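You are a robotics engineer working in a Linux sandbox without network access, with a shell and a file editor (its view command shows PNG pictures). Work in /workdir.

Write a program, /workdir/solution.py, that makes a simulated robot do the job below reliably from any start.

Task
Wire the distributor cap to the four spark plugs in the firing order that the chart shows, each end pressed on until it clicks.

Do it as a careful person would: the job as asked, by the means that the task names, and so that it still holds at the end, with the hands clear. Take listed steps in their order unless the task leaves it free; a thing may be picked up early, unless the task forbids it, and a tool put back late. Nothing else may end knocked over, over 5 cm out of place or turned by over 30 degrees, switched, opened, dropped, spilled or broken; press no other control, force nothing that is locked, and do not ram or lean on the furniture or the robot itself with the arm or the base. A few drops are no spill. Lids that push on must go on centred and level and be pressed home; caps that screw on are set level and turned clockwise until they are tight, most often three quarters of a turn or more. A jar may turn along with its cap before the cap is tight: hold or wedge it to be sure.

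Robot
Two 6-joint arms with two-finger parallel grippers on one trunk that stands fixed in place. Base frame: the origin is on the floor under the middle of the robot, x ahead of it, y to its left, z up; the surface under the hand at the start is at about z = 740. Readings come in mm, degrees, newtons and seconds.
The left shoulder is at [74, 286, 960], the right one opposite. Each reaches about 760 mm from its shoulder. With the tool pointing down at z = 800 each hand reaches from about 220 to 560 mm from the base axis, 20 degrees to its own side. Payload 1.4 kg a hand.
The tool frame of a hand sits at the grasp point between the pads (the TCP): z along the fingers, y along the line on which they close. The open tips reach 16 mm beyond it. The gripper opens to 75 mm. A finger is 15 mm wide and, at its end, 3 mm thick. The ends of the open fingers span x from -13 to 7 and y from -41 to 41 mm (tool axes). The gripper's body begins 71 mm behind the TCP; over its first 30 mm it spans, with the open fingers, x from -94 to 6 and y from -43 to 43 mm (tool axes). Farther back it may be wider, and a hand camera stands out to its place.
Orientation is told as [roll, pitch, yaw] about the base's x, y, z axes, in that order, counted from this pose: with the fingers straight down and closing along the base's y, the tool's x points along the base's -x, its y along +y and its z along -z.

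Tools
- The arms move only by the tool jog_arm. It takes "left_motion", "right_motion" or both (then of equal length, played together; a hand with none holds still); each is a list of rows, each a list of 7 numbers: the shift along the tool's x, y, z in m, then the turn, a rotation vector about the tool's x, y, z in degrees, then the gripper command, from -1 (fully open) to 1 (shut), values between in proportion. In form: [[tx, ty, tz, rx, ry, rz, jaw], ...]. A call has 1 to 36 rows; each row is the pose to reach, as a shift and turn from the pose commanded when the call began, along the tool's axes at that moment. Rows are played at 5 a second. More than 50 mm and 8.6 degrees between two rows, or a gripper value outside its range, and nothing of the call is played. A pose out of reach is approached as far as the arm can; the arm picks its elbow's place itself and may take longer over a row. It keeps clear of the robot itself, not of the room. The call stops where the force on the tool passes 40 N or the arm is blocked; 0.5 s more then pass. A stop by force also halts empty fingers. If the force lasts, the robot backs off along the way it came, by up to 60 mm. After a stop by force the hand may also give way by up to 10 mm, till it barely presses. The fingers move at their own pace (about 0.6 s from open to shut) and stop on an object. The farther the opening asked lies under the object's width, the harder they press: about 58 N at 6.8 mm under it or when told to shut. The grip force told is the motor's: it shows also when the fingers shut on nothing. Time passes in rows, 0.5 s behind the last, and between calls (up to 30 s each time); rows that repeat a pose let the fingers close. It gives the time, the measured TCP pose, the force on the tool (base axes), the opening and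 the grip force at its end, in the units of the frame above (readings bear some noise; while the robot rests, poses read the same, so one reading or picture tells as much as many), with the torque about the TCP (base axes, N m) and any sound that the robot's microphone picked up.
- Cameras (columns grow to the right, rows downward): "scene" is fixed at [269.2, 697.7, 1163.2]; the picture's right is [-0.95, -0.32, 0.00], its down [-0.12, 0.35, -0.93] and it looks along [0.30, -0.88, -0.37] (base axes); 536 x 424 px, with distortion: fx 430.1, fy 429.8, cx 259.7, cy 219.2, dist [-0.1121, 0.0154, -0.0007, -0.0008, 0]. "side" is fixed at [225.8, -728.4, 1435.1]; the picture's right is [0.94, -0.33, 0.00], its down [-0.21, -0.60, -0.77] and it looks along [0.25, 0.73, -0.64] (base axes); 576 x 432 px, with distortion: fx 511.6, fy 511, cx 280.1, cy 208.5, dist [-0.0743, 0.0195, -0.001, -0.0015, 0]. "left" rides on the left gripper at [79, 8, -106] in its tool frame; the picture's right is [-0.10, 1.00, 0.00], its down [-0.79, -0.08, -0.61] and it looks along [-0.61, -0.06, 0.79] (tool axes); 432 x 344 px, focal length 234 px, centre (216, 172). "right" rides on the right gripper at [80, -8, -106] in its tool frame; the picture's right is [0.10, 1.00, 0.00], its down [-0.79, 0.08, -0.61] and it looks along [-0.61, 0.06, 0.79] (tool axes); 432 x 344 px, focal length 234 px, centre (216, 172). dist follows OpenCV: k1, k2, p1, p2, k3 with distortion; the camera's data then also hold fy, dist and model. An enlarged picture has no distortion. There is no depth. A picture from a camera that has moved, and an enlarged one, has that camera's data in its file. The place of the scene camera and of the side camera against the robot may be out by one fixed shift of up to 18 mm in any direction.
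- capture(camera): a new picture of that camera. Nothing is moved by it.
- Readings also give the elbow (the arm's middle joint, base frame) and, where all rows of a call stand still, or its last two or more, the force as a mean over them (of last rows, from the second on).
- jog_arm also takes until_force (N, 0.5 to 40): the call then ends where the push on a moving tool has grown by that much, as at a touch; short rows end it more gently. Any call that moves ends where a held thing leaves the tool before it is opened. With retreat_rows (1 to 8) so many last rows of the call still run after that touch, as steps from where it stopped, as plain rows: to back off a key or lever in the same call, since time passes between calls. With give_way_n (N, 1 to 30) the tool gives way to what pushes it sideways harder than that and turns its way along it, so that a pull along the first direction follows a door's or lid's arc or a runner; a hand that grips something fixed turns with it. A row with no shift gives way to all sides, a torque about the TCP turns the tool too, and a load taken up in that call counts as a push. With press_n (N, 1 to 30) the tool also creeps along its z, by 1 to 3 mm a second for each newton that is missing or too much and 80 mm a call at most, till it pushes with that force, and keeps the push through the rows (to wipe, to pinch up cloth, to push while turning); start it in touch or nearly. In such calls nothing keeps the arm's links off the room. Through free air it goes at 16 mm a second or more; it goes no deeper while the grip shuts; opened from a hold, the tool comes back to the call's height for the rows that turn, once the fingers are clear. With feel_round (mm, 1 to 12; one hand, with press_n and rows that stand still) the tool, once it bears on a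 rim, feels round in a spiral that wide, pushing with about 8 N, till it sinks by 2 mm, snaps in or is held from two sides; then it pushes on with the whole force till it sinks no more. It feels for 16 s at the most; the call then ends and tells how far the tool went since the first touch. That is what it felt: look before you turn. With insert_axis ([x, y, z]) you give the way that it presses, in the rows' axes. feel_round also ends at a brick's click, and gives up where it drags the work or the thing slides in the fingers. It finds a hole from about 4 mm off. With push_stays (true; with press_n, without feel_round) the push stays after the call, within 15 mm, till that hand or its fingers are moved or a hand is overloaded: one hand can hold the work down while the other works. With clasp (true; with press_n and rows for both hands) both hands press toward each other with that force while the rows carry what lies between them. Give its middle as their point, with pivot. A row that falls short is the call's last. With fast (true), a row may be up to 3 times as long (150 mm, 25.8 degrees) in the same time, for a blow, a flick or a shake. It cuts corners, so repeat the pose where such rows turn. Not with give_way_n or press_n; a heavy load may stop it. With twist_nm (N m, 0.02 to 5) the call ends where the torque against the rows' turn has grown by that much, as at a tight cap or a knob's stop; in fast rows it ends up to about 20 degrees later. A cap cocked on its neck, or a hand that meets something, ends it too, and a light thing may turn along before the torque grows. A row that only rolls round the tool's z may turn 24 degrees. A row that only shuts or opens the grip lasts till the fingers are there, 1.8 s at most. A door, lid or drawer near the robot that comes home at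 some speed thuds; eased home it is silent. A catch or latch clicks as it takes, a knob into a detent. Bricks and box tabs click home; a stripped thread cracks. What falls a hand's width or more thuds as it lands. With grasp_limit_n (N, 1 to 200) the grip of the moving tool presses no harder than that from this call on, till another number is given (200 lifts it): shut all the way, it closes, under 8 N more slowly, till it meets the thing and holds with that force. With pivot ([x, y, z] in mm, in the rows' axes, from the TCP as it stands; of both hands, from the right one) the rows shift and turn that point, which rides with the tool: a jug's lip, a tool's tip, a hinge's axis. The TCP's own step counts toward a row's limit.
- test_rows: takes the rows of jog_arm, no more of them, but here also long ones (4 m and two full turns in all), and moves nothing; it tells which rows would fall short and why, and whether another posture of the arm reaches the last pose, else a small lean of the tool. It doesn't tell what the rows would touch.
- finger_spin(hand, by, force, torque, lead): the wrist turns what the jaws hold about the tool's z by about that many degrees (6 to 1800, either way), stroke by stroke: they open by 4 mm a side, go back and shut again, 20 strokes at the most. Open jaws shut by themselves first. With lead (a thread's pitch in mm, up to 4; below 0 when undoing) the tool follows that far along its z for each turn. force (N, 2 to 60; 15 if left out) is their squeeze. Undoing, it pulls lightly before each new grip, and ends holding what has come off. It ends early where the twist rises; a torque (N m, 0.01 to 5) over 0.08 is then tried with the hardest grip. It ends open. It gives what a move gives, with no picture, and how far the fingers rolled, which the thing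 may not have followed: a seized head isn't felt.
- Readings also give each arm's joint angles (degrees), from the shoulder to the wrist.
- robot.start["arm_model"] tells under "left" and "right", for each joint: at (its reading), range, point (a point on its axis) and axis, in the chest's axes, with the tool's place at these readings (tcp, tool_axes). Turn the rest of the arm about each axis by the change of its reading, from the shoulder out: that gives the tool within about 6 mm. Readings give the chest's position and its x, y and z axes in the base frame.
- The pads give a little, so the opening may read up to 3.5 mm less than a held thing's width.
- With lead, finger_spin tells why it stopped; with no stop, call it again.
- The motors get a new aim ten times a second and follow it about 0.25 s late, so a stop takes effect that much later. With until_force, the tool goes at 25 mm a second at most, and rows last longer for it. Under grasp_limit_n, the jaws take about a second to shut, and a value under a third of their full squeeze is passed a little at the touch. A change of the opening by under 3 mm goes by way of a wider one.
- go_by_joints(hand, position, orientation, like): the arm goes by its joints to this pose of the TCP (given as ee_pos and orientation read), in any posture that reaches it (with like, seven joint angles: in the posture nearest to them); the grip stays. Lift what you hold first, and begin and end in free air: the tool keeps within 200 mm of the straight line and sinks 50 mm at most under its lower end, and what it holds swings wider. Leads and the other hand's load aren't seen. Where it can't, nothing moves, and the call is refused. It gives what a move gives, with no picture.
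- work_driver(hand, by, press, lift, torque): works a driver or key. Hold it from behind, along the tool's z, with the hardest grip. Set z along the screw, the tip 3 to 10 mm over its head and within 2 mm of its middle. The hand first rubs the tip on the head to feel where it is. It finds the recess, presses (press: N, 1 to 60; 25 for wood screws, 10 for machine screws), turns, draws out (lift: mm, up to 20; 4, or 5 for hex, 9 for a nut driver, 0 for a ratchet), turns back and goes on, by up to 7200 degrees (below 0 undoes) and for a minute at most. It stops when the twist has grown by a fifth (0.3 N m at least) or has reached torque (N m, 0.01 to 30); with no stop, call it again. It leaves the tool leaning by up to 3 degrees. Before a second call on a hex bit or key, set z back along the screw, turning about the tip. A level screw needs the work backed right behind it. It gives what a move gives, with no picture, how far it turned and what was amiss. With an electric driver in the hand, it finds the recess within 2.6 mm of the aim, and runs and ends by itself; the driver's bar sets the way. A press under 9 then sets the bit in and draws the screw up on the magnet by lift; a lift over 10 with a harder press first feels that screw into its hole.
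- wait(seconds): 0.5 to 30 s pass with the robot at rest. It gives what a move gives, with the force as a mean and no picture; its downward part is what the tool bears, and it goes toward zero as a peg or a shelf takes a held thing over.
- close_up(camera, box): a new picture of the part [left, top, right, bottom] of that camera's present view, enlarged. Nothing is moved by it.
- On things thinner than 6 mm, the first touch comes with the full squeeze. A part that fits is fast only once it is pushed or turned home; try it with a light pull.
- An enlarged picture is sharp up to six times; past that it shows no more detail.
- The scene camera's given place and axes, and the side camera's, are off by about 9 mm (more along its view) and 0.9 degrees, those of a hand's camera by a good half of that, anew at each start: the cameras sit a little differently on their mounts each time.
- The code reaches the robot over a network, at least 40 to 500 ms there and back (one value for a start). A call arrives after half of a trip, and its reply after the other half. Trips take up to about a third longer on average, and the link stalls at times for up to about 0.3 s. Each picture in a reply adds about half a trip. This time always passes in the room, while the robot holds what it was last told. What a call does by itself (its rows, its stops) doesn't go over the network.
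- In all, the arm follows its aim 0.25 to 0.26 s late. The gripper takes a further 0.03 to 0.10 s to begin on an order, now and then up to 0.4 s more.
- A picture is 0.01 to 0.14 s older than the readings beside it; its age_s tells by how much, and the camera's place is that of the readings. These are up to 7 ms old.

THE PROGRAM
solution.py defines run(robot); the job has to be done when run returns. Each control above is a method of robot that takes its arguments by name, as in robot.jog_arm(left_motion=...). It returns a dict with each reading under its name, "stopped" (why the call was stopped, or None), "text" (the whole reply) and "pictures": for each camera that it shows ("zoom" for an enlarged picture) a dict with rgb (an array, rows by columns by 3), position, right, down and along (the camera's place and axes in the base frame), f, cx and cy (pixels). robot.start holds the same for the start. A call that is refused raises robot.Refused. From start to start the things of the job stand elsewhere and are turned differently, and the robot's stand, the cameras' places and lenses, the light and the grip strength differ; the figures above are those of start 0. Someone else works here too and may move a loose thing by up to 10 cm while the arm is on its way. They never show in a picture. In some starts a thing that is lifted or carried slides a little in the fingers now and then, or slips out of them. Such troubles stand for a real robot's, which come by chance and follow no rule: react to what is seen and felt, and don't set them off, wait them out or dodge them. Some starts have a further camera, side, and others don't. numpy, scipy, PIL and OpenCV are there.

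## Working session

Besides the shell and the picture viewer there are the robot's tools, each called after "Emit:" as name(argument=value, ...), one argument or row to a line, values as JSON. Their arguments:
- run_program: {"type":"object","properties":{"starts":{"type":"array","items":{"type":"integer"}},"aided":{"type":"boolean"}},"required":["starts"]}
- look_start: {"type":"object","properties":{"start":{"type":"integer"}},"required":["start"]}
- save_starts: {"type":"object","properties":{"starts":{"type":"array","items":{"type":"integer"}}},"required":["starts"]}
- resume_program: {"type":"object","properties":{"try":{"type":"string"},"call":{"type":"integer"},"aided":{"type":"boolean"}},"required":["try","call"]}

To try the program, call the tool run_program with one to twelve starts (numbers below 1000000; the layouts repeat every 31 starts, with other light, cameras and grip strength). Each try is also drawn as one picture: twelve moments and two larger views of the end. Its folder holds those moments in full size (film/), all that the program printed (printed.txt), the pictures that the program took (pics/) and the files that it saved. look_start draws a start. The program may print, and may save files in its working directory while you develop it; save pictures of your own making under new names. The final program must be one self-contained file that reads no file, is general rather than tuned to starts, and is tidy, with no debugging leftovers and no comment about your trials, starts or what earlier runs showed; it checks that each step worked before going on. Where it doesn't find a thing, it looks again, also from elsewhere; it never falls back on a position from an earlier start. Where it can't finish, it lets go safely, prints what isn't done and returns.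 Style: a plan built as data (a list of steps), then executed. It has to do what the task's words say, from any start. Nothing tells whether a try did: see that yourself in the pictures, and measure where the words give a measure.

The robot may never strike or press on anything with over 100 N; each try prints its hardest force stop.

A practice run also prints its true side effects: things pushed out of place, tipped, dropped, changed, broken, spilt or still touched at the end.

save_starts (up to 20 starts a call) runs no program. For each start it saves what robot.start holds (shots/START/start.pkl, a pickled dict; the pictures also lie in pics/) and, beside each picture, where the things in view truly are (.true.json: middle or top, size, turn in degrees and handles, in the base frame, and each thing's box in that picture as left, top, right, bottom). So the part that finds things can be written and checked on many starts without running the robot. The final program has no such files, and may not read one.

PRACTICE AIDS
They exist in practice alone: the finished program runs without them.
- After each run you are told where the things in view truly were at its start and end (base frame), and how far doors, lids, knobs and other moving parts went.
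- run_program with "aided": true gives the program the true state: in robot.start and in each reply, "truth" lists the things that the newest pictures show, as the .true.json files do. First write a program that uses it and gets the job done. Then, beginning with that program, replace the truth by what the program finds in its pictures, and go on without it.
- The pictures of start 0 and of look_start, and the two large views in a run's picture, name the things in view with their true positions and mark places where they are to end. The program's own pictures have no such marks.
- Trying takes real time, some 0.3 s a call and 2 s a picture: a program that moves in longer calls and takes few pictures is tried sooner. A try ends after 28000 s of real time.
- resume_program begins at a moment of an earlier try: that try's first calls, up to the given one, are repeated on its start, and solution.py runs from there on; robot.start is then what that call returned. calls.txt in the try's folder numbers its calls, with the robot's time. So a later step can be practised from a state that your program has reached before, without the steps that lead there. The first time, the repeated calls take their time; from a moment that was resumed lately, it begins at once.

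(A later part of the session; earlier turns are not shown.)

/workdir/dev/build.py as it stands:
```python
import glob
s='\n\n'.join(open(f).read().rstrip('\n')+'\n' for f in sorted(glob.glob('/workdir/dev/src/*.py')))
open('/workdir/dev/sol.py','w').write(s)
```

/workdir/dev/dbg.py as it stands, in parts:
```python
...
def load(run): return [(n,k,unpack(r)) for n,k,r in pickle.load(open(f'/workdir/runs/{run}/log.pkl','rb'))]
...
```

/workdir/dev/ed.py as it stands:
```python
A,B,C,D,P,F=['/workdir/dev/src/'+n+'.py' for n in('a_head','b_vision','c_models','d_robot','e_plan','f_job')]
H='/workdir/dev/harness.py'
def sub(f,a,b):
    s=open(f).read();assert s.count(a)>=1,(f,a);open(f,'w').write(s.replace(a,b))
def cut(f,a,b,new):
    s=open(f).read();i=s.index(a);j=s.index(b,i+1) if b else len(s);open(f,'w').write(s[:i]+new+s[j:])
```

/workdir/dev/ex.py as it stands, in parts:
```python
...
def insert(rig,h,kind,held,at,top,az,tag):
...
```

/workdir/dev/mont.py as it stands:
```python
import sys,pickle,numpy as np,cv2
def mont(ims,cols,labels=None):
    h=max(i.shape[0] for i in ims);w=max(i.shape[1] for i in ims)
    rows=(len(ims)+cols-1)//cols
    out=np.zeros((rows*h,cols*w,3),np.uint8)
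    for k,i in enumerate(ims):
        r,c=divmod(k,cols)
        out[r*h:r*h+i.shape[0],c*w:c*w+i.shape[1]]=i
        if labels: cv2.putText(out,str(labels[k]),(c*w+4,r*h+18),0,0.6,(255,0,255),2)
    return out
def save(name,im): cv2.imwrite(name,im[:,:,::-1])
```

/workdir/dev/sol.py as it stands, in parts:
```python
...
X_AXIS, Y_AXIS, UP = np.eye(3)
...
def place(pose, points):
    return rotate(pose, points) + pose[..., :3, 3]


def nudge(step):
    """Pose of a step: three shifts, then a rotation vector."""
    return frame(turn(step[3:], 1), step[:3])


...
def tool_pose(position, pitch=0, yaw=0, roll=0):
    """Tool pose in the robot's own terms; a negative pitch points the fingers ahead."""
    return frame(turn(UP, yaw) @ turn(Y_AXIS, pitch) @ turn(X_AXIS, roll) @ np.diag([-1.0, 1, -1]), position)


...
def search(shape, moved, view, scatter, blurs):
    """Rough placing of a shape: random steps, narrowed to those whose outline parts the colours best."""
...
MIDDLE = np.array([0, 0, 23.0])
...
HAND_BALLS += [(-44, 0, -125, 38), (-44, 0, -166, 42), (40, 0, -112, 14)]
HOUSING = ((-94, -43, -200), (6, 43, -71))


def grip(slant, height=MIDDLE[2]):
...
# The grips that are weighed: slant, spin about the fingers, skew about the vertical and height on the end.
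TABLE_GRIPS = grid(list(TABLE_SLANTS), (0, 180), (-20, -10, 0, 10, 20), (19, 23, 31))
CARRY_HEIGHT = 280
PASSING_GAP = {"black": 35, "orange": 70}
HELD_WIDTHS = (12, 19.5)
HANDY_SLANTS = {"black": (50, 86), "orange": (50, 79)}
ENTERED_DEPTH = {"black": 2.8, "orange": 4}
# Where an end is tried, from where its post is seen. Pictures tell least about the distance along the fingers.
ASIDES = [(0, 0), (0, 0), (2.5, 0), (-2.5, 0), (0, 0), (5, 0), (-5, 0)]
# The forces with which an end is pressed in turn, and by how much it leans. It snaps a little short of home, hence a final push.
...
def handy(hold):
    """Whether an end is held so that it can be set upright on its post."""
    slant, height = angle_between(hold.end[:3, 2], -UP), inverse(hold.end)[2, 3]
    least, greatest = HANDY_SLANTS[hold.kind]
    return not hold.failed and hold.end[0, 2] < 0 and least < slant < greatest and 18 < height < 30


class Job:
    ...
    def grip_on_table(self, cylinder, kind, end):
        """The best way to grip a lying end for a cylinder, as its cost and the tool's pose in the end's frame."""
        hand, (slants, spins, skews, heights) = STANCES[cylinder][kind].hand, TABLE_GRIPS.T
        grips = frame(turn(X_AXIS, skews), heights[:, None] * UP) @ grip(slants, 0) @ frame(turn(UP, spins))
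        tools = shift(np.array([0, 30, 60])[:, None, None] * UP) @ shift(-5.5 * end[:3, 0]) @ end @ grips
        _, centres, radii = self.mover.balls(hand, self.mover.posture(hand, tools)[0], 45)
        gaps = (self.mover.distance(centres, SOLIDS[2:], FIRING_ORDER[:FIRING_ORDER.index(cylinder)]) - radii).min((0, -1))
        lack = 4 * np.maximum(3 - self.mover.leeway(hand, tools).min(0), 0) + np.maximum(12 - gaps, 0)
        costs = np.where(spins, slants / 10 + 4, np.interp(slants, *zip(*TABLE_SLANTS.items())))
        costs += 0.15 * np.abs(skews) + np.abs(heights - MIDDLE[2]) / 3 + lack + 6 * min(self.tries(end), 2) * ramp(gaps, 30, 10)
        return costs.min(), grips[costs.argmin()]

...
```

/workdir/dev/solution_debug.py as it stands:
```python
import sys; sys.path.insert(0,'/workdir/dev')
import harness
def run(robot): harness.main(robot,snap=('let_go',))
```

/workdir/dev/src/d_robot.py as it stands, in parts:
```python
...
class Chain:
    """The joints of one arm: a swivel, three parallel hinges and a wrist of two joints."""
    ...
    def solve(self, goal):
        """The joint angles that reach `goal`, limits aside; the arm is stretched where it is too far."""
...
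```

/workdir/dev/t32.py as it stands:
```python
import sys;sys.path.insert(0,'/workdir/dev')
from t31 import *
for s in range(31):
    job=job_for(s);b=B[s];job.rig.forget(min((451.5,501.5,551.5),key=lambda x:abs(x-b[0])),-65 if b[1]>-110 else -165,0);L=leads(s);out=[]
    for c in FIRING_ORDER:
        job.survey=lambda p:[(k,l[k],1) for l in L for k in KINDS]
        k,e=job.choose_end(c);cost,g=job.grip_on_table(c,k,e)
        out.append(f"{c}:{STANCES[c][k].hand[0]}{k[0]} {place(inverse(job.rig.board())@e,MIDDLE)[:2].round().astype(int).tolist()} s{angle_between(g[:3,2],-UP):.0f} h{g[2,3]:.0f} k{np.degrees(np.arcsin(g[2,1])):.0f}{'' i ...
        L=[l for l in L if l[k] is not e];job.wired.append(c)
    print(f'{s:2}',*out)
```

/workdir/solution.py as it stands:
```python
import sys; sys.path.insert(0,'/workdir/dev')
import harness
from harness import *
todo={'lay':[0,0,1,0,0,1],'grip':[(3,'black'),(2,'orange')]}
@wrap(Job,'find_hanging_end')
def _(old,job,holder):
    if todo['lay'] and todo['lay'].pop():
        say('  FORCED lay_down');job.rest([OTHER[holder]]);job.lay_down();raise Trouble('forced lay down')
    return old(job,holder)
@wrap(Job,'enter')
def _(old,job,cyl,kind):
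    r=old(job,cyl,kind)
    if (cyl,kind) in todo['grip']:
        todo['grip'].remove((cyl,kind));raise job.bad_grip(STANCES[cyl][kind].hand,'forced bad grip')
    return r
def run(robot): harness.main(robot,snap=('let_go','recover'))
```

```bash
cd /workdir; export OMP_NUM_THREADS=1; python3 - <<'E'
import sys;sys.path.insert(0,'dev')
from ed import *
sub(F,'(-20, -10, 0, 10, 20), (19, 23, 31))\n','(-20, -10, 0, 10, 20), (19, 23, 26, 31))\nBEST_HEIGHT = {"black": 26, "orange": 23}\n')
sub(F,'np.abs(heights - MIDDLE[2]) / 3','np.abs(heights - BEST_HEIGHT[kind]) / 3')
sub(F,'''HANDY_SLANTS = {"black": (50, 86), "orange": (50, 79)}
''','''HANDY_SLANTS = {"black": (50, 86), "orange": (50, 79)}
# How much of an end has to stand out below the fingers, so that they do not touch its post.
FREE_LENGTH = {"black": 9, "orange": 0}
''')
sub(F,'''    least, greatest = HANDY_SLANTS[hold.kind]
    return not hold.failed and hold.end[0, 2] < 0 and least < slant < greatest and 18 < height < 30
''','''    least, greatest = HANDY_SLANTS[hold.kind]
    free = place(hold.end, FREE_LENGTH[hold.kind] * UP)[0] > FINGER_EDGE
    return not hold.failed and hold.end[0, 2] < 0 and least < slant < greatest and 18 < height < 31 and free
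''')
sub(P,'''HOUSING = ((-94, -43, -200), (6, 43, -71))
''','''HOUSING = ((-94, -43, -200), (6, 43, -71))
FINGER_EDGE = 7
''')
E
python3 dev/build.py; time python3 dev/t32.py 2>&1 | tail -31 | grep -o "[0-9]:[lr]b \[[^]]*\] s[0-9]* h[0-9]* k[-0-9R]* c[0-9]*" | tr '\n' ';'
```

```text
1:rb [-61, -285] s78 h26 k-10 c4;4:lb [-262, 164] s62 h26 k0 c0;4:lb [-250, 152] s62 h26 k0 c0;2:rb [-144, -245] s70 h26 k0 c1;4:lb [-48, 230] s70 h26 k0 c1;2:rb [-222, -274] s62 h26 k0 c0;4:lb [-194, 211] s70 h26 k0 c1;2:rb [-212, -278] s62 h26 k0 c0;4:lb [-252, 302] s62 h26 k0 c0;2:rb [-176, -251] s62 h26 k-10 c2;4:lb [-119, 218] s62 h26 k0 c0;2:rb [-80, -242] s62 h26 k0 c0;1:rb [-76, -276] s78 h26 k0 c2;4:lb [-236, 160] s62 h26 k0 c0;4:lb [-136, 219] s70 h26 k0 c1;2:rb [-40, -270] s70 h26 k0 c1;4:lb [-97, 219] s62 h26 k0 c0;2:rb [-172, -275] s64 h26 k-20 c3;3:lb [-212, 190] s62 h26 k0 c0;2:rb [-92, -230] s70 h26 k0 c1;4:lb [-153, 320] s62 h26 k0 c0;3:lb [-214, 139] s79 h26 k-20 c6;2:rb [-86, -262] s70 h26 k0 c1;
real	2m27.221s
user	2m21.249s
sys	0m5.747s
```

```bash
cd /workdir; cp -r dev/src dev/src_029; cp dev/solution_debug.py solution.py
```

```text
(no output)
```

Emit:
run_program(
  starts=[124,125,127,128,129,135,136,138,139,144,146,147],
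  aided=true,
)

```text
start 124: the program ran to its end; ended at 455 s after 275 calls; force stops 1, the hardest at 40 N; side effects: none; picture: runs/029_start124/film.png
truly, at the start (base frame, mm): ignition lead middle [409.0, 230.0, 745.0]; black lead end middle [307.0, 215.0, 748.0], turned -68.0 degrees; orange lead end middle [325.0, 170.0, 749.0], turned -68.0 degrees; ignition lead middle [391.0, 90.0, 745.0]; black lead end middle [289.0, 99.0, 748.0], turned -83.0 degrees; orange lead end middle [295.0, 51.0, 749.0], turned -83.0 degrees; ignition lead middle [431.0, -266.0, 745.0]; black lead end middle [348.0, -205.0, 748.0], turned -113.0 degrees; orange lead end middle [330.0, -249.0, 749.0], turned -113.0 degrees; ignition lead middle [594.0, -353.0, 745.0]; black lead end middle [491.0, -350.0, 748.0], turned -78.0 degrees; orange lead end middle [502.0, -397.0, 749.0], turned -78.0 degrees
truly, at the end (base frame, mm): ignition lead middle [455.0, -42.0, 941.0]; black lead end middle [529.0, -88.0, 883.0], turned -170.0 degrees; orange lead end middle [418.0, 12.0, 824.0], turned -117.0 degrees; ignition lead middle [487.0, -67.0, 943.0]; black lead end middle [575.0, -88.0, 883.0], turned -155.0 degrees; orange lead end middle [418.0, -39.0, 824.0], turned -112.0 degrees; ignition lead middle [466.0, -85.0, 944.0]; black lead end middle [529.0, -42.0, 883.0], turned -107.0 degrees; orange lead end middle [418.0, -91.0, 824.0], turned -70.0 degrees; ignition lead middle [496.0, -106.0, 939.0]; black lead end middle [574.0, -43.0, 883.0], turned -125.0 degrees; orange lead end middle [420.0, -142.0, 824.0], turned -73.0 degrees
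All four leads are on.

start 125: the program ran to its end; ended at 477 s after 293 calls; force stops 0; side effects: none; picture: runs/029_start125/film.png
truly, at the start (base frame, mm): ignition lead middle [536.0, 225.0, 745.0]; black lead end middle [433.0, 232.0, 748.0], turned -80.0 degrees; orange lead end middle [442.0, 185.0, 749.0], turned -80.0 degrees; ignition lead middle [353.0, 98.0, 745.0]; black lead end middle [251.0, 87.0, 748.0], turned -73.0 degrees; orange lead end middle [266.0, 41.0, 749.0], turned -73.0 degrees; ignition lead middle [369.0, -231.0, 745.0]; black lead end middle [270.0, -201.0, 748.0], turned -93.0 degrees; orange lead end middle [268.0, -249.0, 749.0], turned -93.0 degrees; ignition lead middle [428.0, -385.0, 745.0]; black lead end middle [357.0, -310.0, 748.0], turned -123.0 degrees; orange lead end middle [331.0, -351.0, 749.0], turned -123.0 degrees
truly, at the end (base frame, mm): ignition lead middle [406.0, -29.0, 943.0]; black lead end middle [478.0, -88.0, 883.0], turned -175.0 degrees; orange lead end middle [368.0, 12.0, 824.0], turned 147.0 degrees; ignition lead middle [442.0, -113.0, 936.0]; black lead end middle [524.0, -43.0, 883.0], turned -177.0 degrees; orange lead end middle [368.0, -143.0, 824.0], turned -108.0 degrees; ignition lead middle [416.0, -80.0, 943.0]; black lead end middle [478.0, -42.0, 883.0], turned -85.0 degrees; orange lead end middle [367.0, -91.0, 824.0], turned -39.0 degrees; ignition lead middle [436.0, -61.0, 941.0]; black lead end middle [524.0, -88.0, 883.0], turned -4.0 degrees; orange lead end middle [369.0, -39.0, 824.0], turned 28.0 degrees
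enter 1 orange: the orange end sits badly between the fingers
All four leads are on.

start 127: the program ran to its end; ended at 460 s after 288 calls; force stops 0; side effects: none; picture: runs/029_start127/film.png
truly, at the start (base frame, mm): ignition lead middle [323.0, 126.0, 745.0]; black lead end middle [249.0, 198.0, 748.0], turned -120.0 degrees; orange lead end middle [225.0, 156.0, 749.0], turned -121.0 degrees; ignition lead middle [506.0, 170.0, 745.0]; black lead end middle [404.0, 165.0, 748.0], turned -73.0 degrees; orange lead end middle [418.0, 119.0, 749.0], turned -73.0 degrees; ignition lead middle [320.0, -278.0, 745.0]; black lead end middle [227.0, -231.0, 748.0], turned -103.0 degrees; orange lead end middle [217.0, -278.0, 749.0], turned -103.0 degrees; ignition lead middle [328.0, -371.0, 745.0]; black lead end middle [230.0, -339.0, 748.0], turned -94.0 degrees; orange lead end middle [227.0, -387.0, 749.0], turned -95.0 degrees
truly, at the end (base frame, mm): ignition lead middle [385.0, -67.0, 943.0]; black lead end middle [475.0, -88.0, 883.0], turned -143.0 degrees; orange lead end middle [318.0, -39.0, 824.0], turned -139.0 degrees; ignition lead middle [360.0, -29.0, 944.0]; black lead end middle [428.0, -88.0, 883.0], turned -175.0 degrees; orange lead end middle [319.0, 13.0, 824.0], turned 123.0 degrees; ignition lead middle [371.0, -85.0, 942.0]; black lead end middle [429.0, -42.0, 883.0], turned -95.0 degrees; orange lead end middle [318.0, -91.0, 824.0], turned -21.0 degrees; ignition lead middle [397.0, -107.0, 936.0]; black lead end middle [474.0, -43.0, 883.0], turned -87.0 degrees; orange lead end middle [318.0, -143.0, 824.0], turned -6.0 degrees
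line_up 1 orange: the orange end sits badly between the fingers
All four leads are on.

start 128: the program ran to its end; ended at 398 s after 271 calls; force stops 0; side effects: none; picture: runs/029_start128/film.png
truly, at the start (base frame, mm): ignition lead middle [516.0, 271.0, 745.0]; black lead end middle [414.0, 260.0, 748.0], turned -70.0 degrees; orange lead end middle [430.0, 215.0, 749.0], turned -71.0 degrees; ignition lead middle [440.0, 95.0, 745.0]; black lead end middle [357.0, 146.0, 748.0], turned -119.0 degrees; orange lead end middle [335.0, 104.0, 749.0], turned -119.0 degrees; ignition lead middle [523.0, -256.0, 745.0]; black lead end middle [423.0, -232.0, 748.0], turned -90.0 degrees; orange lead end middle [423.0, -280.0, 749.0], turned -90.0 degrees; ignition lead middle [441.0, -362.0, 745.0]; black lead end middle [339.0, -343.0, 748.0], turned -87.0 degrees; orange lead end middle [342.0, -391.0, 749.0], turned -87.0 degrees
truly, at the end (base frame, mm): ignition lead middle [454.0, -35.0, 941.0]; black lead end middle [528.0, -87.0, 883.0], turned -179.0 degrees; orange lead end middle [418.0, 12.0, 824.0], turned -117.0 degrees; ignition lead middle [491.0, -113.0, 937.0]; black lead end middle [574.0, -43.0, 883.0], turned -171.0 degrees; orange lead end middle [417.0, -143.0, 824.0], turned -131.0 degrees; ignition lead middle [460.0, -77.0, 944.0]; black lead end middle [529.0, -42.0, 883.0], turned -108.0 degrees; orange lead end middle [417.0, -91.0, 824.0], turned -70.0 degrees; ignition lead middle [483.0, -61.0, 941.0]; black lead end middle [574.0, -88.0, 883.0], turned -8.0 degrees; orange lead end middle [418.0, -39.0, 824.0], turned 41.0 degrees
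All four leads are on.

start 129: the program ran to its end; ended at 446 s after 273 calls; force stops 0; side effects: none; picture: runs/029_start129/film.png
truly, at the start (base frame, mm): ignition lead middle [345.0, 96.0, 745.0]; black lead end middle [250.0, 137.0, 748.0], turned -100.0 degrees; orange lead end middle [242.0, 90.0, 749.0], turned -100.0 degrees; ignition lead middle [479.0, 12.0, 745.0]; black lead end middle [380.0, 40.0, 748.0], turned -92.0 degrees; orange lead end middle [379.0, -8.0, 749.0], turned -92.0 degrees; ignition lead middle [356.0, -304.0, 751.0]; black lead end middle [266.0, -248.0, 749.0], turned -102.0 degrees; orange lead end middle [257.0, -295.0, 749.0], turned -102.0 degrees; ignition lead middle [390.0, -497.0, 745.0]; black lead end middle [326.0, -416.0, 748.0], turned -128.0 degrees; orange lead end middle [296.0, -454.0, 749.0], turned -128.0 degrees
truly, at the end (base frame, mm): ignition lead middle [404.0, -159.0, 931.0]; black lead end middle [478.0, -188.0, 883.0], turned -179.0 degrees; orange lead end middle [369.0, -89.0, 824.0], turned -117.0 degrees; ignition lead middle [440.0, -213.0, 936.0]; black lead end middle [524.0, -143.0, 883.0], turned -171.0 degrees; orange lead end middle [368.0, -242.0, 824.0], turned -101.0 degrees; ignition lead middle [418.0, -193.0, 939.0]; black lead end middle [479.0, -142.0, 883.0], turned -93.0 degrees; orange lead end middle [368.0, -192.0, 824.0], turned -33.0 degrees; ignition lead middle [433.0, -154.0, 939.0]; black lead end middle [524.0, -188.0, 883.0], turned -11.0 degrees; orange lead end middle [368.0, -139.0, 824.0], turned 23.0 degrees
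All four leads are on.

start 135: the program ran to its end; ended at 454 s after 258 calls; force stops 0; side effects: none; picture: runs/029_start135/film.png
truly, at the start (base frame, mm): ignition lead middle [298.0, 167.0, 745.0]; black lead end middle [209.0, 218.0, 748.0], turned -106.0 degrees; orange lead end middle [195.0, 172.0, 749.0], turned -107.0 degrees; ignition lead middle [416.0, 100.0, 746.0]; black lead end middle [332.0, 153.0, 749.0], turned -114.0 degrees; orange lead end middle [312.0, 109.0, 749.0], turned -115.0 degrees; ignition lead middle [348.0, -234.0, 745.0]; black lead end middle [244.0, -225.0, 749.0], turned -82.0 degrees; orange lead end middle [254.0, -272.0, 749.0], turned -82.0 degrees; ignition lead middle [446.0, -379.0, 745.0]; black lead end middle [372.0, -307.0, 748.0], turned -121.0 degrees; orange lead end middle [348.0, -348.0, 749.0], turned -121.0 degrees
truly, at the end (base frame, mm): ignition lead middle [358.0, -32.0, 943.0]; black lead end middle [428.0, -88.0, 883.0], turned -176.0 degrees; orange lead end middle [319.0, 13.0, 824.0], turned -156.0 degrees; ignition lead middle [395.0, -115.0, 935.0]; black lead end middle [474.0, -43.0, 883.0], turned -177.0 degrees; orange lead end middle [318.0, -143.0, 824.0], turned -79.0 degrees; ignition lead middle [371.0, -84.0, 941.0]; black lead end middle [429.0, -42.0, 883.0], turned -97.0 degrees; orange lead end middle [318.0, -92.0, 824.0], turned -22.0 degrees; ignition lead middle [388.0, -61.0, 941.0]; black lead end middle [474.0, -88.0, 883.0], turned -5.0 degrees; orange lead end middle [319.0, -40.0, 824.0], turned 14.0 degrees
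All four leads are on.

start 136: the program ran to its end; ended at 903 s after 537 calls; force stops 0; side effects: ig lead is still touched; picture: runs/029_start136/film.png
truly, at the start (base frame, mm): ignition lead middle [430.0, 209.0, 745.0]; black lead end middle [328.0, 222.0, 748.0], turned -84.0 degrees; orange lead end middle [333.0, 175.0, 749.0], turned -84.0 degrees; ignition lead middle [416.0, 107.0, 745.0]; black lead end middle [316.0, 95.0, 748.0], turned -70.0 degrees; orange lead end middle [323.0, 69.0, 749.0], turned -80.0 degrees; ignition lead middle [395.0, -168.0, 775.0]; black lead end middle [307.0, -130.0, 749.0], turned -67.0 degrees; orange lead end middle [325.0, -174.0, 749.0], turned -68.0 degrees; ignition lead middle [576.0, -367.0, 745.0]; black lead end middle [476.0, -341.0, 748.0], turned -91.0 degrees; orange lead end middle [476.0, -388.0, 749.0], turned -91.0 degrees
truly, at the end (base frame, mm): ignition lead middle [457.0, -40.0, 941.0]; black lead end middle [529.0, -88.0, 883.0], turned -175.0 degrees; orange lead end middle [418.0, 12.0, 824.0], turned -115.0 degrees; ignition lead middle [415.0, 92.0, 745.0]; black lead end middle [314.0, 92.0, 749.0], turned -75.0 degrees; orange lead end middle [319.0, 54.0, 749.0], turned -80.0 degrees; ignition lead middle [310.0, -339.0, 1046.0]; black lead end middle [398.0, -293.0, 1053.0], turned -158.0 degrees; orange lead end middle [311.0, -309.0, 932.0], turned -154.0 degrees; ignition lead middle [467.0, -84.0, 944.0]; black lead end middle [528.0, -42.0, 883.0], turned -111.0 degrees; orange lead end middle [418.0, -91.0, 824.0], turned -73.0 degrees
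line_up 3 orange: the orange end sits badly between the fingers
share 4: the orange end is not seen well from close by
share 4: the orange end is not seen well from close by
share 4: the hanging orange end did not come between the fingers
share 4: the arm would meet the robot's body
pick_up 4: the arm would meet the robot's body
pick_up 4: the arm would meet the robot's body
share 4: the hanging orange end did not come between the fingers
share 4: the orange end is not seen well from close by
share 4: the orange end is not seen well from close by
share 4: the hanging end could not be taken, so the lead was laid down
share 4: the orange end is not seen well from close by
share 4: the orange end is not seen well from close by
share 4: the arm would meet the other arm
share 4: the orange end is not seen well from close by
share 4: the arm would meet the other arm
share 4: the orange end is not seen well from close by
share 4: the orange end is not seen well from close by
share 4: the hanging end could not be taken, so the lead was laid down
share 4: the orange end is not seen well from close by
share 4: the orange end is not seen well from close by
share 4: the orange end is not seen well from close by
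pick_up 4: the arm would meet the other arm
pick_up 4: the arm would meet the other arm
pick_up 4: the arm would meet the other arm
pick_up 4: the arm would meet the other arm
Not wired: cylinder 4, 2

start 138: the program ran to its end; ended at 511 s after 343 calls; force stops 0; side effects: none; picture: runs/029_start138/film.png
truly, at the start (base frame, mm): ignition lead middle [371.0, 102.0, 745.0]; black lead end middle [269.0, 114.0, 748.0], turned -83.0 degrees; orange lead end middle [274.0, 66.0, 749.0], turned -83.0 degrees; ignition lead middle [456.0, 101.0, 747.0]; black lead end middle [365.0, 154.0, 748.0], turned -106.0 degrees; orange lead end middle [352.0, 94.0, 750.0], turned -100.0 degrees; ignition lead middle [444.0, -266.0, 745.0]; black lead end middle [351.0, -221.0, 748.0], turned -102.0 degrees; orange lead end middle [341.0, -268.0, 749.0], turned -103.0 degrees; ignition lead middle [559.0, -305.0, 745.0]; black lead end middle [461.0, -335.0, 748.0], turned -59.0 degrees; orange lead end middle [486.0, -376.0, 749.0], turned -60.0 degrees
truly, at the end (base frame, mm): ignition lead middle [403.0, -43.0, 940.0]; black lead end middle [479.0, -88.0, 883.0], turned -177.0 degrees; orange lead end middle [368.0, 12.0, 824.0], turned -125.0 degrees; ignition lead middle [436.0, -69.0, 943.0]; orange lead end middle [368.0, -40.0, 824.0], turned -111.0 degrees; ignition lead middle [419.0, -84.0, 941.0]; black lead end middle [478.0, -42.0, 883.0], turned -90.0 degrees; orange lead end middle [368.0, -91.0, 824.0], turned -37.0 degrees; ignition lead middle [444.0, -107.0, 937.0]; black lead end middle [524.0, -43.0, 883.0], turned -118.0 degrees; orange lead end middle [368.0, -143.0, 824.0], turned -37.0 degrees
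pick_up 4: joint 4 at its end (1 is at the shoulder)
share 4: joint 4 at its end (1 is at the shoulder)
share 4: joint 4 at its end (1 is at the shoulder)
share 4: joint 4 at its end (1 is at the shoulder)
share 4: joint 4 at its end (1 is at the shoulder)
share 4: joint 4 at its end (1 is at the shoulder)
share 4: joint 4 at its end (1 is at the shoulder)
share 4: joint 4 at its end (1 is at the shoulder)
share 4: joint 4 at its end (1 is at the shoulder)
share 4: joint 4 at its end (1 is at the shoulder)
share 4: joint 4 at its end (1 is at the shoulder)
share 4: joint 4 at its end (1 is at the shoulder)
share 4: joint 4 at its end (1 is at the shoulder)
share 4: joint 4 at its end (1 is at the shoulder)
share 4: joint 4 at its end (1 is at the shoulder)
share 4: the hanging end could not be taken, so the lead was laid down
All four leads are on.

start 139: the program ran to its end; ended at 375 s after 266 calls; force stops 0; side effects: none; picture: runs/029_start139/film.png
truly, at the start (base frame, mm): ignition lead middle [346.0, 182.0, 753.0]; black lead end middle [275.0, 255.0, 749.0], turned -121.0 degrees; orange lead end middle [250.0, 214.0, 749.0], turned -122.0 degrees; ignition lead middle [451.0, 192.0, 745.0]; black lead end middle [355.0, 154.0, 748.0], turned -55.0 degrees; orange lead end middle [383.0, 115.0, 749.0], turned -55.0 degrees; ignition lead middle [301.0, -205.0, 748.0]; black lead end middle [201.0, -169.0, 748.0], turned -81.0 degrees; orange lead end middle [210.0, -216.0, 749.0], turned -80.0 degrees; ignition lead middle [357.0, -407.0, 745.0]; black lead end middle [279.0, -340.0, 749.0], turned -117.0 degrees; orange lead end middle [257.0, -384.0, 749.0], turned -117.0 degrees
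truly, at the end (base frame, mm): ignition lead middle [361.0, -22.0, 944.0]; black lead end middle [428.0, -87.0, 883.0], turned -176.0 degrees; orange lead end middle [319.0, 13.0, 824.0], turned -162.0 degrees; ignition lead middle [389.0, -109.0, 938.0]; black lead end middle [474.0, -42.0, 883.0], turned -173.0 degrees; orange lead end middle [317.0, -143.0, 824.0], turned -68.0 degrees; ignition lead middle [378.0, -104.0, 929.0]; black lead end middle [429.0, -42.0, 883.0], turned -102.0 degrees; orange lead end middle [318.0, -92.0, 824.0], turned -23.0 degrees; ignition lead middle [392.0, -49.0, 937.0]; black lead end middle [474.0, -88.0, 883.0], turned 0.0 degrees; orange lead end middle [319.0, -39.0, 824.0], turned 9.0 degrees
All four leads are on.

start 144: the program ran to its end; ended at 486 s after 260 calls; force stops 0; side effects: none; picture: runs/029_start144/film.png
truly, at the start (base frame, mm): ignition lead middle [530.0, 253.0, 745.0]; black lead end middle [427.0, 260.0, 748.0], turned -80.0 degrees; orange lead end middle [435.0, 213.0, 749.0], turned -80.0 degrees; ignition lead middle [392.0, 131.0, 745.0]; black lead end middle [289.0, 125.0, 748.0], turned -73.0 degrees; orange lead end middle [304.0, 79.0, 749.0], turned -73.0 degrees; ignition lead middle [510.0, -316.0, 745.0]; black lead end middle [409.0, -295.0, 748.0], turned -88.0 degrees; orange lead end middle [411.0, -343.0, 749.0], turned -89.0 degrees; ignition lead middle [404.0, -365.0, 748.0]; black lead end middle [312.0, -326.0, 749.0], turned -102.0 degrees; orange lead end middle [301.0, -374.0, 749.0], turned -104.0 degrees
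truly, at the end (base frame, mm): ignition lead middle [406.0, -34.0, 942.0]; black lead end middle [478.0, -87.0, 883.0], turned 178.0 degrees; orange lead end middle [368.0, 12.0, 824.0], turned -128.0 degrees; ignition lead middle [410.0, -79.0, 945.0]; black lead end middle [479.0, -42.0, 883.0], turned -160.0 degrees; orange lead end middle [367.0, -91.0, 824.0], turned -91.0 degrees; ignition lead middle [435.0, -61.0, 941.0]; black lead end middle [524.0, -88.0, 883.0], turned -1.0 degrees; orange lead end middle [369.0, -39.0, 824.0], turned 26.0 degrees; ignition lead middle [438.0, -95.0, 938.0]; black lead end middle [524.0, -43.0, 883.0], turned -92.0 degrees; orange lead end middle [368.0, -142.0, 824.0], turned -24.0 degrees
All four leads are on.

start 146: the program ran to its end; ended at 1128 s after 571 calls; force stops 2, the hardest at 42 N; side effects: none; picture: runs/029_start146/film.png
truly, at the start (base frame, mm): ignition lead middle [449.0, 232.0, 745.0]; black lead end middle [349.0, 255.0, 748.0], turned -89.0 degrees; orange lead end middle [350.0, 207.0, 749.0], turned -89.0 degrees; ignition lead middle [372.0, 156.0, 745.0]; black lead end middle [274.0, 126.0, 748.0], turned -59.0 degrees; orange lead end middle [299.0, 85.0, 749.0], turned -59.0 degrees; ignition lead middle [347.0, -166.0, 783.0]; black lead end middle [279.0, -98.0, 749.0], turned -95.0 degrees; orange lead end middle [275.0, -145.0, 749.0], turned -95.0 degrees; ignition lead middle [408.0, -309.0, 745.0]; black lead end middle [305.0, -319.0, 748.0], turned -71.0 degrees; orange lead end middle [321.0, -364.0, 749.0], turned -71.0 degrees
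truly, at the end (base frame, mm): ignition lead middle [449.0, 232.0, 745.0]; black lead end middle [349.0, 255.0, 748.0], turned -89.0 degrees; orange lead end middle [350.0, 207.0, 749.0], turned -89.0 degrees; ignition lead middle [405.0, -42.0, 941.0]; black lead end middle [478.0, -87.0, 883.0], turned -171.0 degrees; orange lead end middle [367.0, 12.0, 824.0], turned -115.0 degrees; ignition lead middle [428.0, 64.0, 756.0]; black lead end middle [336.0, 96.0, 759.0], turned -57.0 degrees; orange lead end middle [343.0, 42.0, 778.0], turned -68.0 degrees; ignition lead middle [418.0, -83.0, 944.0]; black lead end middle [479.0, -42.0, 883.0], turned -111.0 degrees; orange lead end middle [367.0, -91.0, 824.0], turned -41.0 degrees; firing order chart middle [758.0, -68.0, 873.0], turned -84.0 degrees
ing black end was not seen
share 3: the hanging black end was not seen
share 3: the arm would meet the other arm
pick_up 3: stopped in row 11 (right hand): the force on the tool passed its limit at 42 N (the readings are from after the stop); the commanded pose is now the measured one
share 3: the orange end is not seen well from close by
share 3: the arm would meet the other arm
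share 3: the orange end is not seen well from close by
enter 3 orange: the orange end did not go home on its post
share 3: the arm would meet the other arm
share 3: the orange end is not seen well from close by
share 3: the orange end is not seen well from close by
share 3: the hanging end could not be taken, so the lead was laid down
share 3: the orange end is not seen well from close by
share 3: the arm would meet the robot's body
pick_up 3: the arm would meet the robot's body
share 3: the arm would meet the other arm
share 3: the hanging orange end did not come between the fingers
share 3: a second lead came along, so both were laid down
pick_up 4: stopped in row 4 (left hand): the force on the tool passed its limit at 40 N (the readings are from after the stop); the commanded pose is now the measured one
pick_up 4: joint 4 at its end (1 is at the shoulder)
pick_up 4: joint 4 at its end (1 is at the shoulder)
pick_up 4: joint 4 at its end (1 is at the shoulder)
pick_up 4: joint 4 at its end (1 is at the shoulder)
pick_up 4: joint 4 at its end (1 is at the shoulder)
pick_up 4: joint 4 at its end (1 is at the shoulder)
pick_up 4: joint 4 at its end (1 is at the shoulder)
pick_up 4: joint 4 at its end (1 is at the shoulder)
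pick_up 4: joint 4 at its end (1 is at the shoulder)
pick_up 4: joint 4 at its end (1 is at the shoulder)
pick_up 4: joint 4 at its end (1 is at the shoulder)
pick_up 4: joint 4 at its end (1 is at the shoulder)
pick_up 4: joint 4 at its end (1 is at the shoulder)
pick_up 4: joint 4 at its end (1 is at the shoulder)
pick_up 4: joint 4 at its end (1 is at the shoulder)
pick_up 4: joint 4 at its end (1 is at the shoulder)
pick_up 4: joint 4 at its end (1 is at the shoulder)
pick_up 4: joint 4 at its end (1 is at the shoulder)
pick_up 4: joint 4 at its end (1 is at the shoulder)
pick_up 4: joint 4 at its end (1 is at the shoulder)
pick_up 4: joint 4 at its end (1 is at the shoulder)
pick_up 4: joint 4 at its end (1 is at the shoulder)
pick_up 4: joint 4 at its end (1 is at the shoulder)
pick_up 4: joint 4 at its end (1 is at the shoulder)
Not wired: cylinder 4, 2

start 147: the program ran to its end; ended at 562 s after 317 calls; force stops 0; side effects: none; picture: runs/029_start147/film.png
truly, at the start (base frame, mm): ignition lead middle [434.0, 147.0, 745.0]; black lead end middle [333.0, 127.0, 748.0], turned -65.0 degrees; orange lead end middle [354.0, 84.0, 749.0], turned -66.0 degrees; ignition lead middle [377.0, -29.0, 760.0]; black lead end middle [288.0, -26.0, 749.0], turned -92.0 degrees; orange lead end middle [286.0, -74.0, 749.0], turned -91.0 degrees; ignition lead middle [349.0, -377.0, 745.0]; black lead end middle [269.0, -317.0, 748.0], turned -117.0 degrees; orange lead end middle [247.0, -359.0, 749.0], turned -118.0 degrees; ignition lead middle [516.0, -447.0, 745.0]; black lead end middle [415.0, -427.0, 748.0], turned -87.0 degrees; orange lead end middle [417.0, -475.0, 749.0], turned -88.0 degrees
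truly, at the end (base frame, mm): ignition lead middle [409.0, -129.0, 941.0]; black lead end middle [478.0, -187.0, 883.0], turned 180.0 degrees; orange lead end middle [368.0, -87.0, 824.0], turned -118.0 degrees; ignition lead middle [409.0, -148.0, 935.0]; black lead end middle [478.0, -142.0, 883.0], turned -167.0 degrees; orange lead end middle [367.0, -191.0, 824.0], turned -138.0 degrees; ignition lead middle [434.0, -192.0, 938.0]; black lead end middle [524.0, -143.0, 883.0], turned -121.0 degrees; orange lead end middle [368.0, -243.0, 824.0], turned -45.0 degrees; ignition lead middle [435.0, -152.0, 941.0]; black lead end middle [524.0, -188.0, 883.0], turned -8.0 degrees; orange lead end middle [369.0, -139.0, 824.0], turned 35.0 degrees
pick_up 1: stopped in row 8 (left hand): the held thing left the tool; the commanded pose is now the measured one
line_up 3 black: the black end sits badly between the fingers
All four leads are on.
```

```bash
cd /workdir; export OMP_NUM_THREADS=1; sed -n '/== pick_up (4/,$p' runs/029_start138/notes.txt | cut -c1-200 | sed -n '12,44p'; cat > dev/calls.py <<'E'
import sys;sys.path.insert(0,'/workdir/dev')
import pickle,re
L=pickle.load(open(f'/workdir/runs/{sys.argv[1]}/log.pkl','rb'));a,b=map(int,sys.argv[2].split('-'));hs=sys.argv[3:] or ['left','right']
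for i in range(a,b+1):
    n,k,r=L[i]
    if n!='jog_arm':continue
    print(i,{x[0]:len(y) for x,y in k.items()},*[f"{h[0]} {[round(v) for v in r[h+'_joint angles']]} {[round(v) for v in r[h+'_ee_pos']]} F{[round(v) for v in r[h+'_force']]}" for h in hs],[l[:1]+l[l.find('(row'):] for l in r['text'].split('\n') if 'out of reach' in l],(r['stopped'] or '')[:70])
E
```

```text
[145]   ends orange [([-14.0, -312.0, 12.0], 0.96)]
[145]   room [18.5 10.5]
[146]   !! short ('2', 'joint 4 at its end (1 is at the shoulder)', '15.0') {'right_motion': 3}
[149]   locate look_closely 0.98 step [-1.7 -1.2  0.8  0.2 -0.3 -0. ] at [ 461.8 -405.   755.2] axis [0.89, 0.45, -0.02]
[153]   shut right orange middle in tool [-10.7 -10.1   5.7]
[154]   width 16.6 slant 68
[156]   !! short ('3', 'joint 4 at its end (1 is at the shoulder)', '11.0') {'right_motion': 9}
[156] TROUBLE pick_up (4,) joint 4 at its end (1 is at the shoulder)
[156] == recover () t 234.8
[159] == pick_up (4,) t 237.9
[159] == share (4,) t 237.9
[159]   minimise [-188.   76.  304.   52.   37.  -75.   74.] cost 22799.64 -> 0.08 0.9s
[159]   minimise [-188.   76.  304.   52.   37.  -75.   74.] cost 22799.64 -> 0.08 0.8s
[159]   minimise [  1. -10.  -7.  -3.  -1.   1.] cost 17.35 -> 0.04 1.1s
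[160]   !! short ('2', 'joint 4 at its end (1 is at the shoulder)', '12.0') {'right_motion': 20}
[160] TROUBLE share (4,) joint 4 at its end (1 is at the shoulder)
[160] == recover () t 241.8
[163] == pick_up (4,) t 245.0
[163] == share (4,) t 245.0
[163]   minimise [-193.  -84.  339.   39.   75. -159.   75.] cost 13940.93 -> 0.43 0.7s
[163]   minimise [-193.  -84.  339.   39.   75. -159.   75.] cost 13940.93 -> 0.43 0.7s
[163]   minimise [ -1. -11.  -8.  -4.  -1.   1.] cost 13.42 -> 0.05 1.1s
[164]   !! short ('2', 'joint 4 at its end (1 is at the shoulder)', '33.0') {'right_motion': 17}
[164] TROUBLE share (4,) joint 4 at its end (1 is at the shoulder)
[164] == recover () t 248.7
[167] == pick_up (4,) t 251.8
[167] == share (4,) t 251.8
[167]   minimise [-196.   91.  292.   52.   33. -100.   78.] cost 12377.19 -> 0.11 0.8s
[167]   minimise [-196.   91.  292.   52.   33. -100.   78.] cost 12377.19 -> 0.11 0.8s
[167]   minimise [  3. -21. -10.  -6.  -2.  -3.] cost 51.36 -> 0.17 1.1s
[168]   !! short ('2', 'joint 4 at its end (1 is at the shoulder)', '22.0') {'right_motion': 23}
[168] TROUBLE share (4,) joint 4 at its end (1 is at the shoulder)
[168] == recover () t 255.4
```

```bash
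cd /workdir; export OMP_NUM_THREADS=1; python3 dev/calls.py 029_start138 144-178 right; sed -n '/== pick_up (4/,$p' runs/029_start138/notes.txt | cut -c1-200 | sed -n '9,11p'; python3 - <<'E'
import sys;sys.path.insert(0,'dev')
from dbg import *
L=pickle.load(open('runs/029_start138/log.pkl','rb'));S=L[0][2]
c=Chain(S['arm_model']['right'],np.array(S['chest position']));print(c.limits,c.crook,c.home,c.points)
for i in (144,146,147,153,156,157,160,164):
    r=L[i][2]
    if 'right_ee_pos' not in r: continue
    ro,pi,ya=r['right_orientation'];print(i,c.solve(tool_pose(r['right_ee_pos'],pi,ya,ro)),r['right_joint angles'])
E
```

```text
144 {'r': 8, 'l': 8} r [-2, 70, 0, 43, 76, 106, -39] [504, -384, 790] F[-6, -1, -2] [] 
146 {'r': 3} r [-2, 70, 0, 40, 77, 104, -36] [514, -381, 799] F[1, 0, -3] ['r(row 2: joint 4 at its end (1 is at the shoulder); short by 15.0 mm and 6.0 degrees)'] 
147 {'r': 3} r [-4, 67, 0, 49, 79, 100, -32] [470, -379, 791] F[1, 0, -2] [] 
148 {'r': 2} r [-3, 69, 0, 46, 78, 100, -32] [480, -377, 786] F[-11, 0, -2] [] 
150 {'r': 2} r [-4, 71, 0, 48, 78, 100, -32] [468, -376, 770] F[2, 0, 0] [] 
151 {'r': 2} r [-4, 72, 0, 46, 77, 100, -32] [475, -379, 767] F[-2, 0, 0] [] 
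152 {'r': 2} r [-4, 72, 0, 46, 77, 100, -32] [475, -378, 764] F[1, -1, 1] [] 
153 {'r': 3} r [-4, 73, 0, 46, 76, 99, -32] [473, -376, 755] F[0, 0, 0] [] 
154 {'r': 2} r [-4, 73, 0, 47, 77, 99, -32] [466, -375, 754] F[-3, 0, 1] [] 
155 {'r': 5} r [-4, 68, 0, 42, 77, 99, -33] [504, -378, 801] F[0, 0, -2] [] 
156 {'r': 9} r [-5, 58, 0, 42, 78, 91, -35] [521, -368, 873] F[-6, 1, -3] ['r(row 3: joint 4 at its end (1 is at the shoulder); short by 11.0 mm and 1.0 degrees)'] 
157 {'l': 2} r [-5, 58, 0, 43, 78, 91, -35] [521, -368, 873] F[-2, 0, -2] [] 
158 {'l': 2} r [-5, 58, 0, 42, 78, 91, -35] [521, -368, 873] F[-2, 1, -4] [] 
159 {'r': 2} r [-5, 58, 0, 42, 78, 91, -35] [521, -368, 873] F[-2, 1, -4] [] 
160 {'r': 20} r [-1, 54, 0, 40, 78, 90, -33] [538, -336, 913] F[-3, 0, -4] ['r(row 2: joint 4 at its end (1 is at the shoulder); short by 12.0 mm and 1.0 degrees)'] 
161 {'l': 2} r [-1, 54, 0, 40, 78, 90, -33] [538, -335, 913] F[-2, 0, -4] [] 
162 {'l': 2} r [-1, 54, 0, 40, 78, 90, -33] [538, -335, 913] F[-3, 0, -3] [] 
163 {'r': 2} r [-1, 54, 0, 40, 78, 90, -33] [538, -335, 913] F[-3, 0, -4] [] 
164 {'r': 17} r [-1, 51, 0, 39, 78, 89, -33] [542, -326, 944] F[-6, 0, -5] ['r(row 2: joint 4 at its end (1 is at the shoulder); short by 33.0 mm and 4.0 degrees)'] 
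165 {'l': 2} r [-1, 51, 0, 39, 78, 89, -33] [542, -326, 944] F[-1, -1, -4] [] 
166 {'l': 2} r [-1, 51, 0, 39, 78, 89, -33] [542, -326, 944] F[-2, 0, -3] [] 
167 {'r': 2} r [-1, 51, 0, 39, 78, 89, -33] [542, -326, 944] F[-3, 0, -4] [] 
168 {'r': 23} r [2, 48, 0, 36, 78, 87, -33] [554, -301, 982] F[3, 0, -2] ['r(row 2: joint 4 at its end (1 is at the shoulder); short by 22.0 mm and 3.0 degrees)'] 
169 {'l': 2} r [2, 48, 0, 36, 78, 87, -33] [554, -302, 981] F[-3, 0, -4] [] 
170 {'l': 2} r [2, 48, 0, 36, 78, 87, -33] [554, -302, 981] F[-4, 0, -4] [] 
171 {'r': 2} r [2, 48, 0, 36, 78, 87, -33] [554, -302, 981] F[-3, 0, -5] [] 
172 {'r': 17} r [5, 46, 0, 33, 77, 89, -29] [560, -273, 1013] F[-4, -1, -6] ['r(row 2: joint 4 at its end (1 is at the shoulder); short by 21.0 mm and 2.0 degrees)'] 
173 {'l': 2} r [5, 46, 0, 33, 77, 89, -29] [560, -273, 1013] F[-1, 0, -5] [] 
174 {'l': 2} r [5, 46, 0, 33, 77, 89, -29] [560, -273, 1013] F[-1, 0, -3] [] 
175 {'r': 2} r [5, 46, 0, 33, 77, 89, -29] [560, -273, 1013] F[-2, -1, -4] [] 
176 {'r': 19} r [10, 42, 0, 30, 77, 88, -23] [556, -223, 1056] F[-8, -2, -8] ['r(row 3: joint 4 at its end (1 is at the shoulder); short by 30.0 mm and 2.0 degrees)'] 
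177 {'l': 2} r [10, 42, 0, 30, 77, 88, -23] [556, -223, 1057] F[-5, -2, -6] [] 
178 {'l': 2} r [10, 42, 0, 30, 77, 88, -23] [556, -223, 1058] F[-5, 0, -5] [] 
[143]   ends black [([-38.0, -273.0, 5.0], 0.93)]
[143]   ends orange [([-13.0, -315.0, 7.0], 0.95)]
[143]   chose right orange [ -13.  -314.6    6.9] heading 27 cost 1.5
[[-148.   173. ]
 [ -88.   118. ]
 [  28.8  175. ]
 [ -88.    88. ]
 [   2.   178. ]
 [-118.   118. ]] 76.66799933932046 [25.6  6.4 90.4 82.6 90.  25.5] [[  60.1 -300.   919.1]
 [  78.1 -291.3  960. ]
 [ 104.7 -278.6 1222.4]
 [ 330.4 -170.2 1252.8]
 [ 366.7 -152.8 1179.2]
 [ 331.4 -169.8 1143.5]]
144 [ -1.6  70.5  42.7  76.4 105.9 -39.1] [-1.6, 70.4, 0.0, 42.8, 76.4, 105.9, -39.0]
146 [ -2.   69.9  40.3  76.6 103.9 -35.9] [-2.0, 69.9, 0.0, 40.3, 76.6, 103.9, -36.0]
147 [ -3.6  67.3  49.   78.7 100.1 -32.4] [-3.6, 67.3, 0.0, 48.8, 78.8, 100.1, -32.4]
153 [ -3.6  72.8  46.5  76.3  99.4 -32.3] [-3.6, 72.8, 0.0, 46.5, 76.3, 99.4, -32.3]
156 [ -4.8  57.9  42.8  78.1  91.1 -35.2] [-4.8, 58.0, 0.0, 42.5, 78.3, 91.2, -35.2]
157 [ -4.8  58.   42.6  78.2  91.1 -35.2] [-4.8, 58.0, 0.0, 42.6, 78.3, 91.2, -35.2]
160 [ -1.3  54.1  40.4  77.8  90.4 -32.7] [-1.3, 54.3, 0.0, 40.0, 78.0, 90.4, -32.6]
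164 [ -0.6  50.8  39.1  78.3  89.1 -32.8] [-0.6, 50.8, 0.0, 39.1, 78.3, 89.1, -32.8]
```

```bash
cd /workdir; export OMP_NUM_THREADS=1; cat > dev/t48.py <<'E'
import sys;sys.path.insert(0,'/workdir/dev')
from dbg import *
run,h=sys.argv[1:3];a,b=map(int,sys.argv[3].split('-'))
L=pickle.load(open(f'/workdir/runs/{run}/log.pkl','rb'));S=L[0][2]
c=Chain(S['arm_model'][h],np.array(S['chest position']))
def told(r): ro,pi,ya=r[h+'_orientation'];return tool_pose(r[h+'_ee_pos'],pi,ya,ro)
cmd=told(S)
for i,(n,k,r) in enumerate(L[:b+1]):
    if n!='jog_arm':continue
    rows=k.get(h+'_motion');m=re.search(r"(\w+) hand out of reach.*?\(row (\d+): (.*?); short by ([\d.]+) mm",r['text'])
    if rows:
        row=np.array(rows[int(m[2])-1] if m else rows[-1]);cmd=cmd@nudge(np.r_[row[:3]*1000,row[3:6]])
    if r['stopped']:cmd=told(r)
    if i>=a and rows: print(i,len(rows),m and m.groups()[:2]+(m[4],),'cmd',c.solve(cmd),'cmd-read',c.solve(cmd)-c.solve(told(r)),(cmd-told(r))[:3,3])
E
python3 dev/t48.py 029_start138 right 125-168
```

```text
129 6 None cmd [ 24.2  20.6 163.8 -51.9  63.6 -15.5] cmd-read [-0.1  3.8  1.9 12.5  2.5 -0.7] [-47.9 -30.1 -65.3]
130 5 None cmd [ 24.2  15.8 160.7 -69.7  60.2 -15.4] cmd-read [ 0.4 -0.5 -1.  -4.6  0.2  0.2] [14.   8.7 23.7]
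131 6 None cmd [ 24.2  21.8 164.6 -47.2  64.5 -15.5] cmd-read [-0.   4.3  2.3 18.   4.  -1. ] [-67.1 -42.6 -81.3]
132 5 None cmd [ 24.2  15.8 160.7 -69.7  60.2 -15.4] cmd-read [ 0.2 -0.4 -1.1 -4.7 -0.4 -0. ] [14.   8.6 23.6]
133 2 None cmd [ 24.3  15.5 160.9 -69.8  60.2 -15.1] cmd-read [ 0.2 -0.4 -0.8 -0.9 -0.2  0.2] [5.4 4.3 9.3]
134 4 None cmd [ 17.3   1.8 168.9 -62.6  53.8 -18.1] cmd-read [-0.4 -0.   0.4 -1.1 -0.5 -0.3] [-0.1 -1.2  1.8]
135 4 None cmd [ 19.5 -24.5 152.6 -12.3  56.8 -19.4] cmd-read [ 0.  -1.1 -0.6  0.9  0.  -0.3] [0.5 0.2 7.1]
136 3 None cmd [ 20.4 -36.3 158.1  -6.4  57.6 -18.8] cmd-read [ 0.  -0.5 -0.1  0.5  0.1 -0.2] [-0.6 -0.4  1.2]
137 7 None cmd [ 20.2 -39.6 129.3  25.8  57.3 -19. ] cmd-read [ 0.1 -0.3 -0.5  0.2  0.4 -0. ] [-0.1 -0.5  3.6]
138 17 None cmd [ -4.8  -2.4 106.4  74.1  87.6  -8.8] cmd-read [-0.3 -0.3  0.1  0.  -0.1  0.1] [-0.6 -0.7  0.6]
141 5 None cmd [-2.3 30.5 66.  83.3 88.5 -5.7] cmd-read [-0.2  0.2 -0.8  0.6  0.  -0.3] [ 0.6 -1.3  2.2]
144 8 None cmd [ -1.4  71.3  38.5  86.3 106.2 -39.1] cmd-read [ 0.1  0.8 -4.3  9.9  0.3 -0.1] [-20.4   0.6  21.2]
146 3 ('right', '2', '15.0') cmd [ -3.3  70.6  34.8  94.4 100.4 -32.2] cmd-read [-1.3  0.8 -5.5 17.8 -3.4  3.7] [-50.4   4.4  34.1]
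147 3 None cmd [ -4.5  67.4  45.5  93.4  96.4 -28.7] cmd-read [-0.9  0.1 -3.6 14.7 -3.8  3.8] [-40.3  10.   35.1]
148 2 None cmd [ -4.3  69.9  41.6  93.2  96.3 -28.4] cmd-read [-0.9  1.1 -4.8 15.4 -3.5  3.7] [-40.8   9.   31.7]
150 2 None cmd [ -4.3  70.8  45.4  88.6  96.2 -28.4] cmd-read [-0.8  0.1 -2.1 10.5 -3.6  3.7] [-31.3   9.1  23.1]
151 2 None cmd [ -4.4  72.   43.9  85.8  96.4 -28.4] cmd-read [-0.8  0.2 -1.9  8.4 -3.9  3.5] [-25.3   9.6  16. ]
152 2 None cmd [ -4.3  72.2  43.9  83.8  96.  -28.6] cmd-read [-0.7  0.1 -1.8  6.5 -3.9  3.5] [-18.1   9.5  13.3]
153 3 None cmd [ -4.2  72.8  44.6  80.4  96.  -28.5] cmd-read [-0.6  0.1 -1.9  4.2 -3.4  3.8] [-8.9  8.2  9.3]
154 2 None cmd [ -4.2  72.5  45.4  82.4  95.5 -28.8] cmd-read [-0.6 -0.5 -1.6  5.1 -3.5  3.8] [-11.4   9.   14.7]
155 5 None cmd [ -4.5  69.3  35.6  94.5  95.6 -29. ] cmd-read [-0.9  1.3 -6.8 17.4 -3.2  3.5] [-43.9   8.   35.6]
156 9 ('right', '3', '11.0') cmd [ -6.3  62.6  26.4  99.   87.8 -32.1] cmd-read [ -1.5   4.6 -16.4  20.9  -3.4   3.1] [-37.1   3.9  39.2]
159 2 None cmd [ -6.3  62.6  26.4  99.   87.8 -32.1] cmd-read [ -1.5   4.7 -16.4  20.9  -3.5   3.1] [-37.2   4.   38.9]
160 20 ('right', '2', '12.0') cmd [ -2.   63.2  13.8 103.6  87.2 -28.2] cmd-read [ -0.7   9.1 -26.6  25.8  -3.1   4.5] [-29.3   6.9  44. ]
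163 2 None cmd [ -2.   63.2  13.8 103.6  87.2 -28.2] cmd-read [ -0.8   9.1 -26.5  25.7  -3.1   4.4] [-29.4   6.5  43.9]
164 17 ('right', '2', '33.0') cmd [ -0.8  56.4  13.8 102.5  85.3 -29.3] cmd-read [ -0.2   5.6 -25.4  24.3  -3.8   3.4] [-20.5  12.   70.2]
167 2 None cmd [ -0.8  56.4  13.8 102.5  85.3 -29.3] cmd-read [ -0.2   5.5 -25.1  24.1  -3.8   3.4] [-20.6  11.9  69.9]
168 23 ('right', '2', '22.0') cmd [  1.7  50.5  13.8  99.5  82.7 -28.8] cmd-read [  0.1   2.6 -22.3  21.8  -4.2   3.9] [-17.9  15.3  86.7]
```

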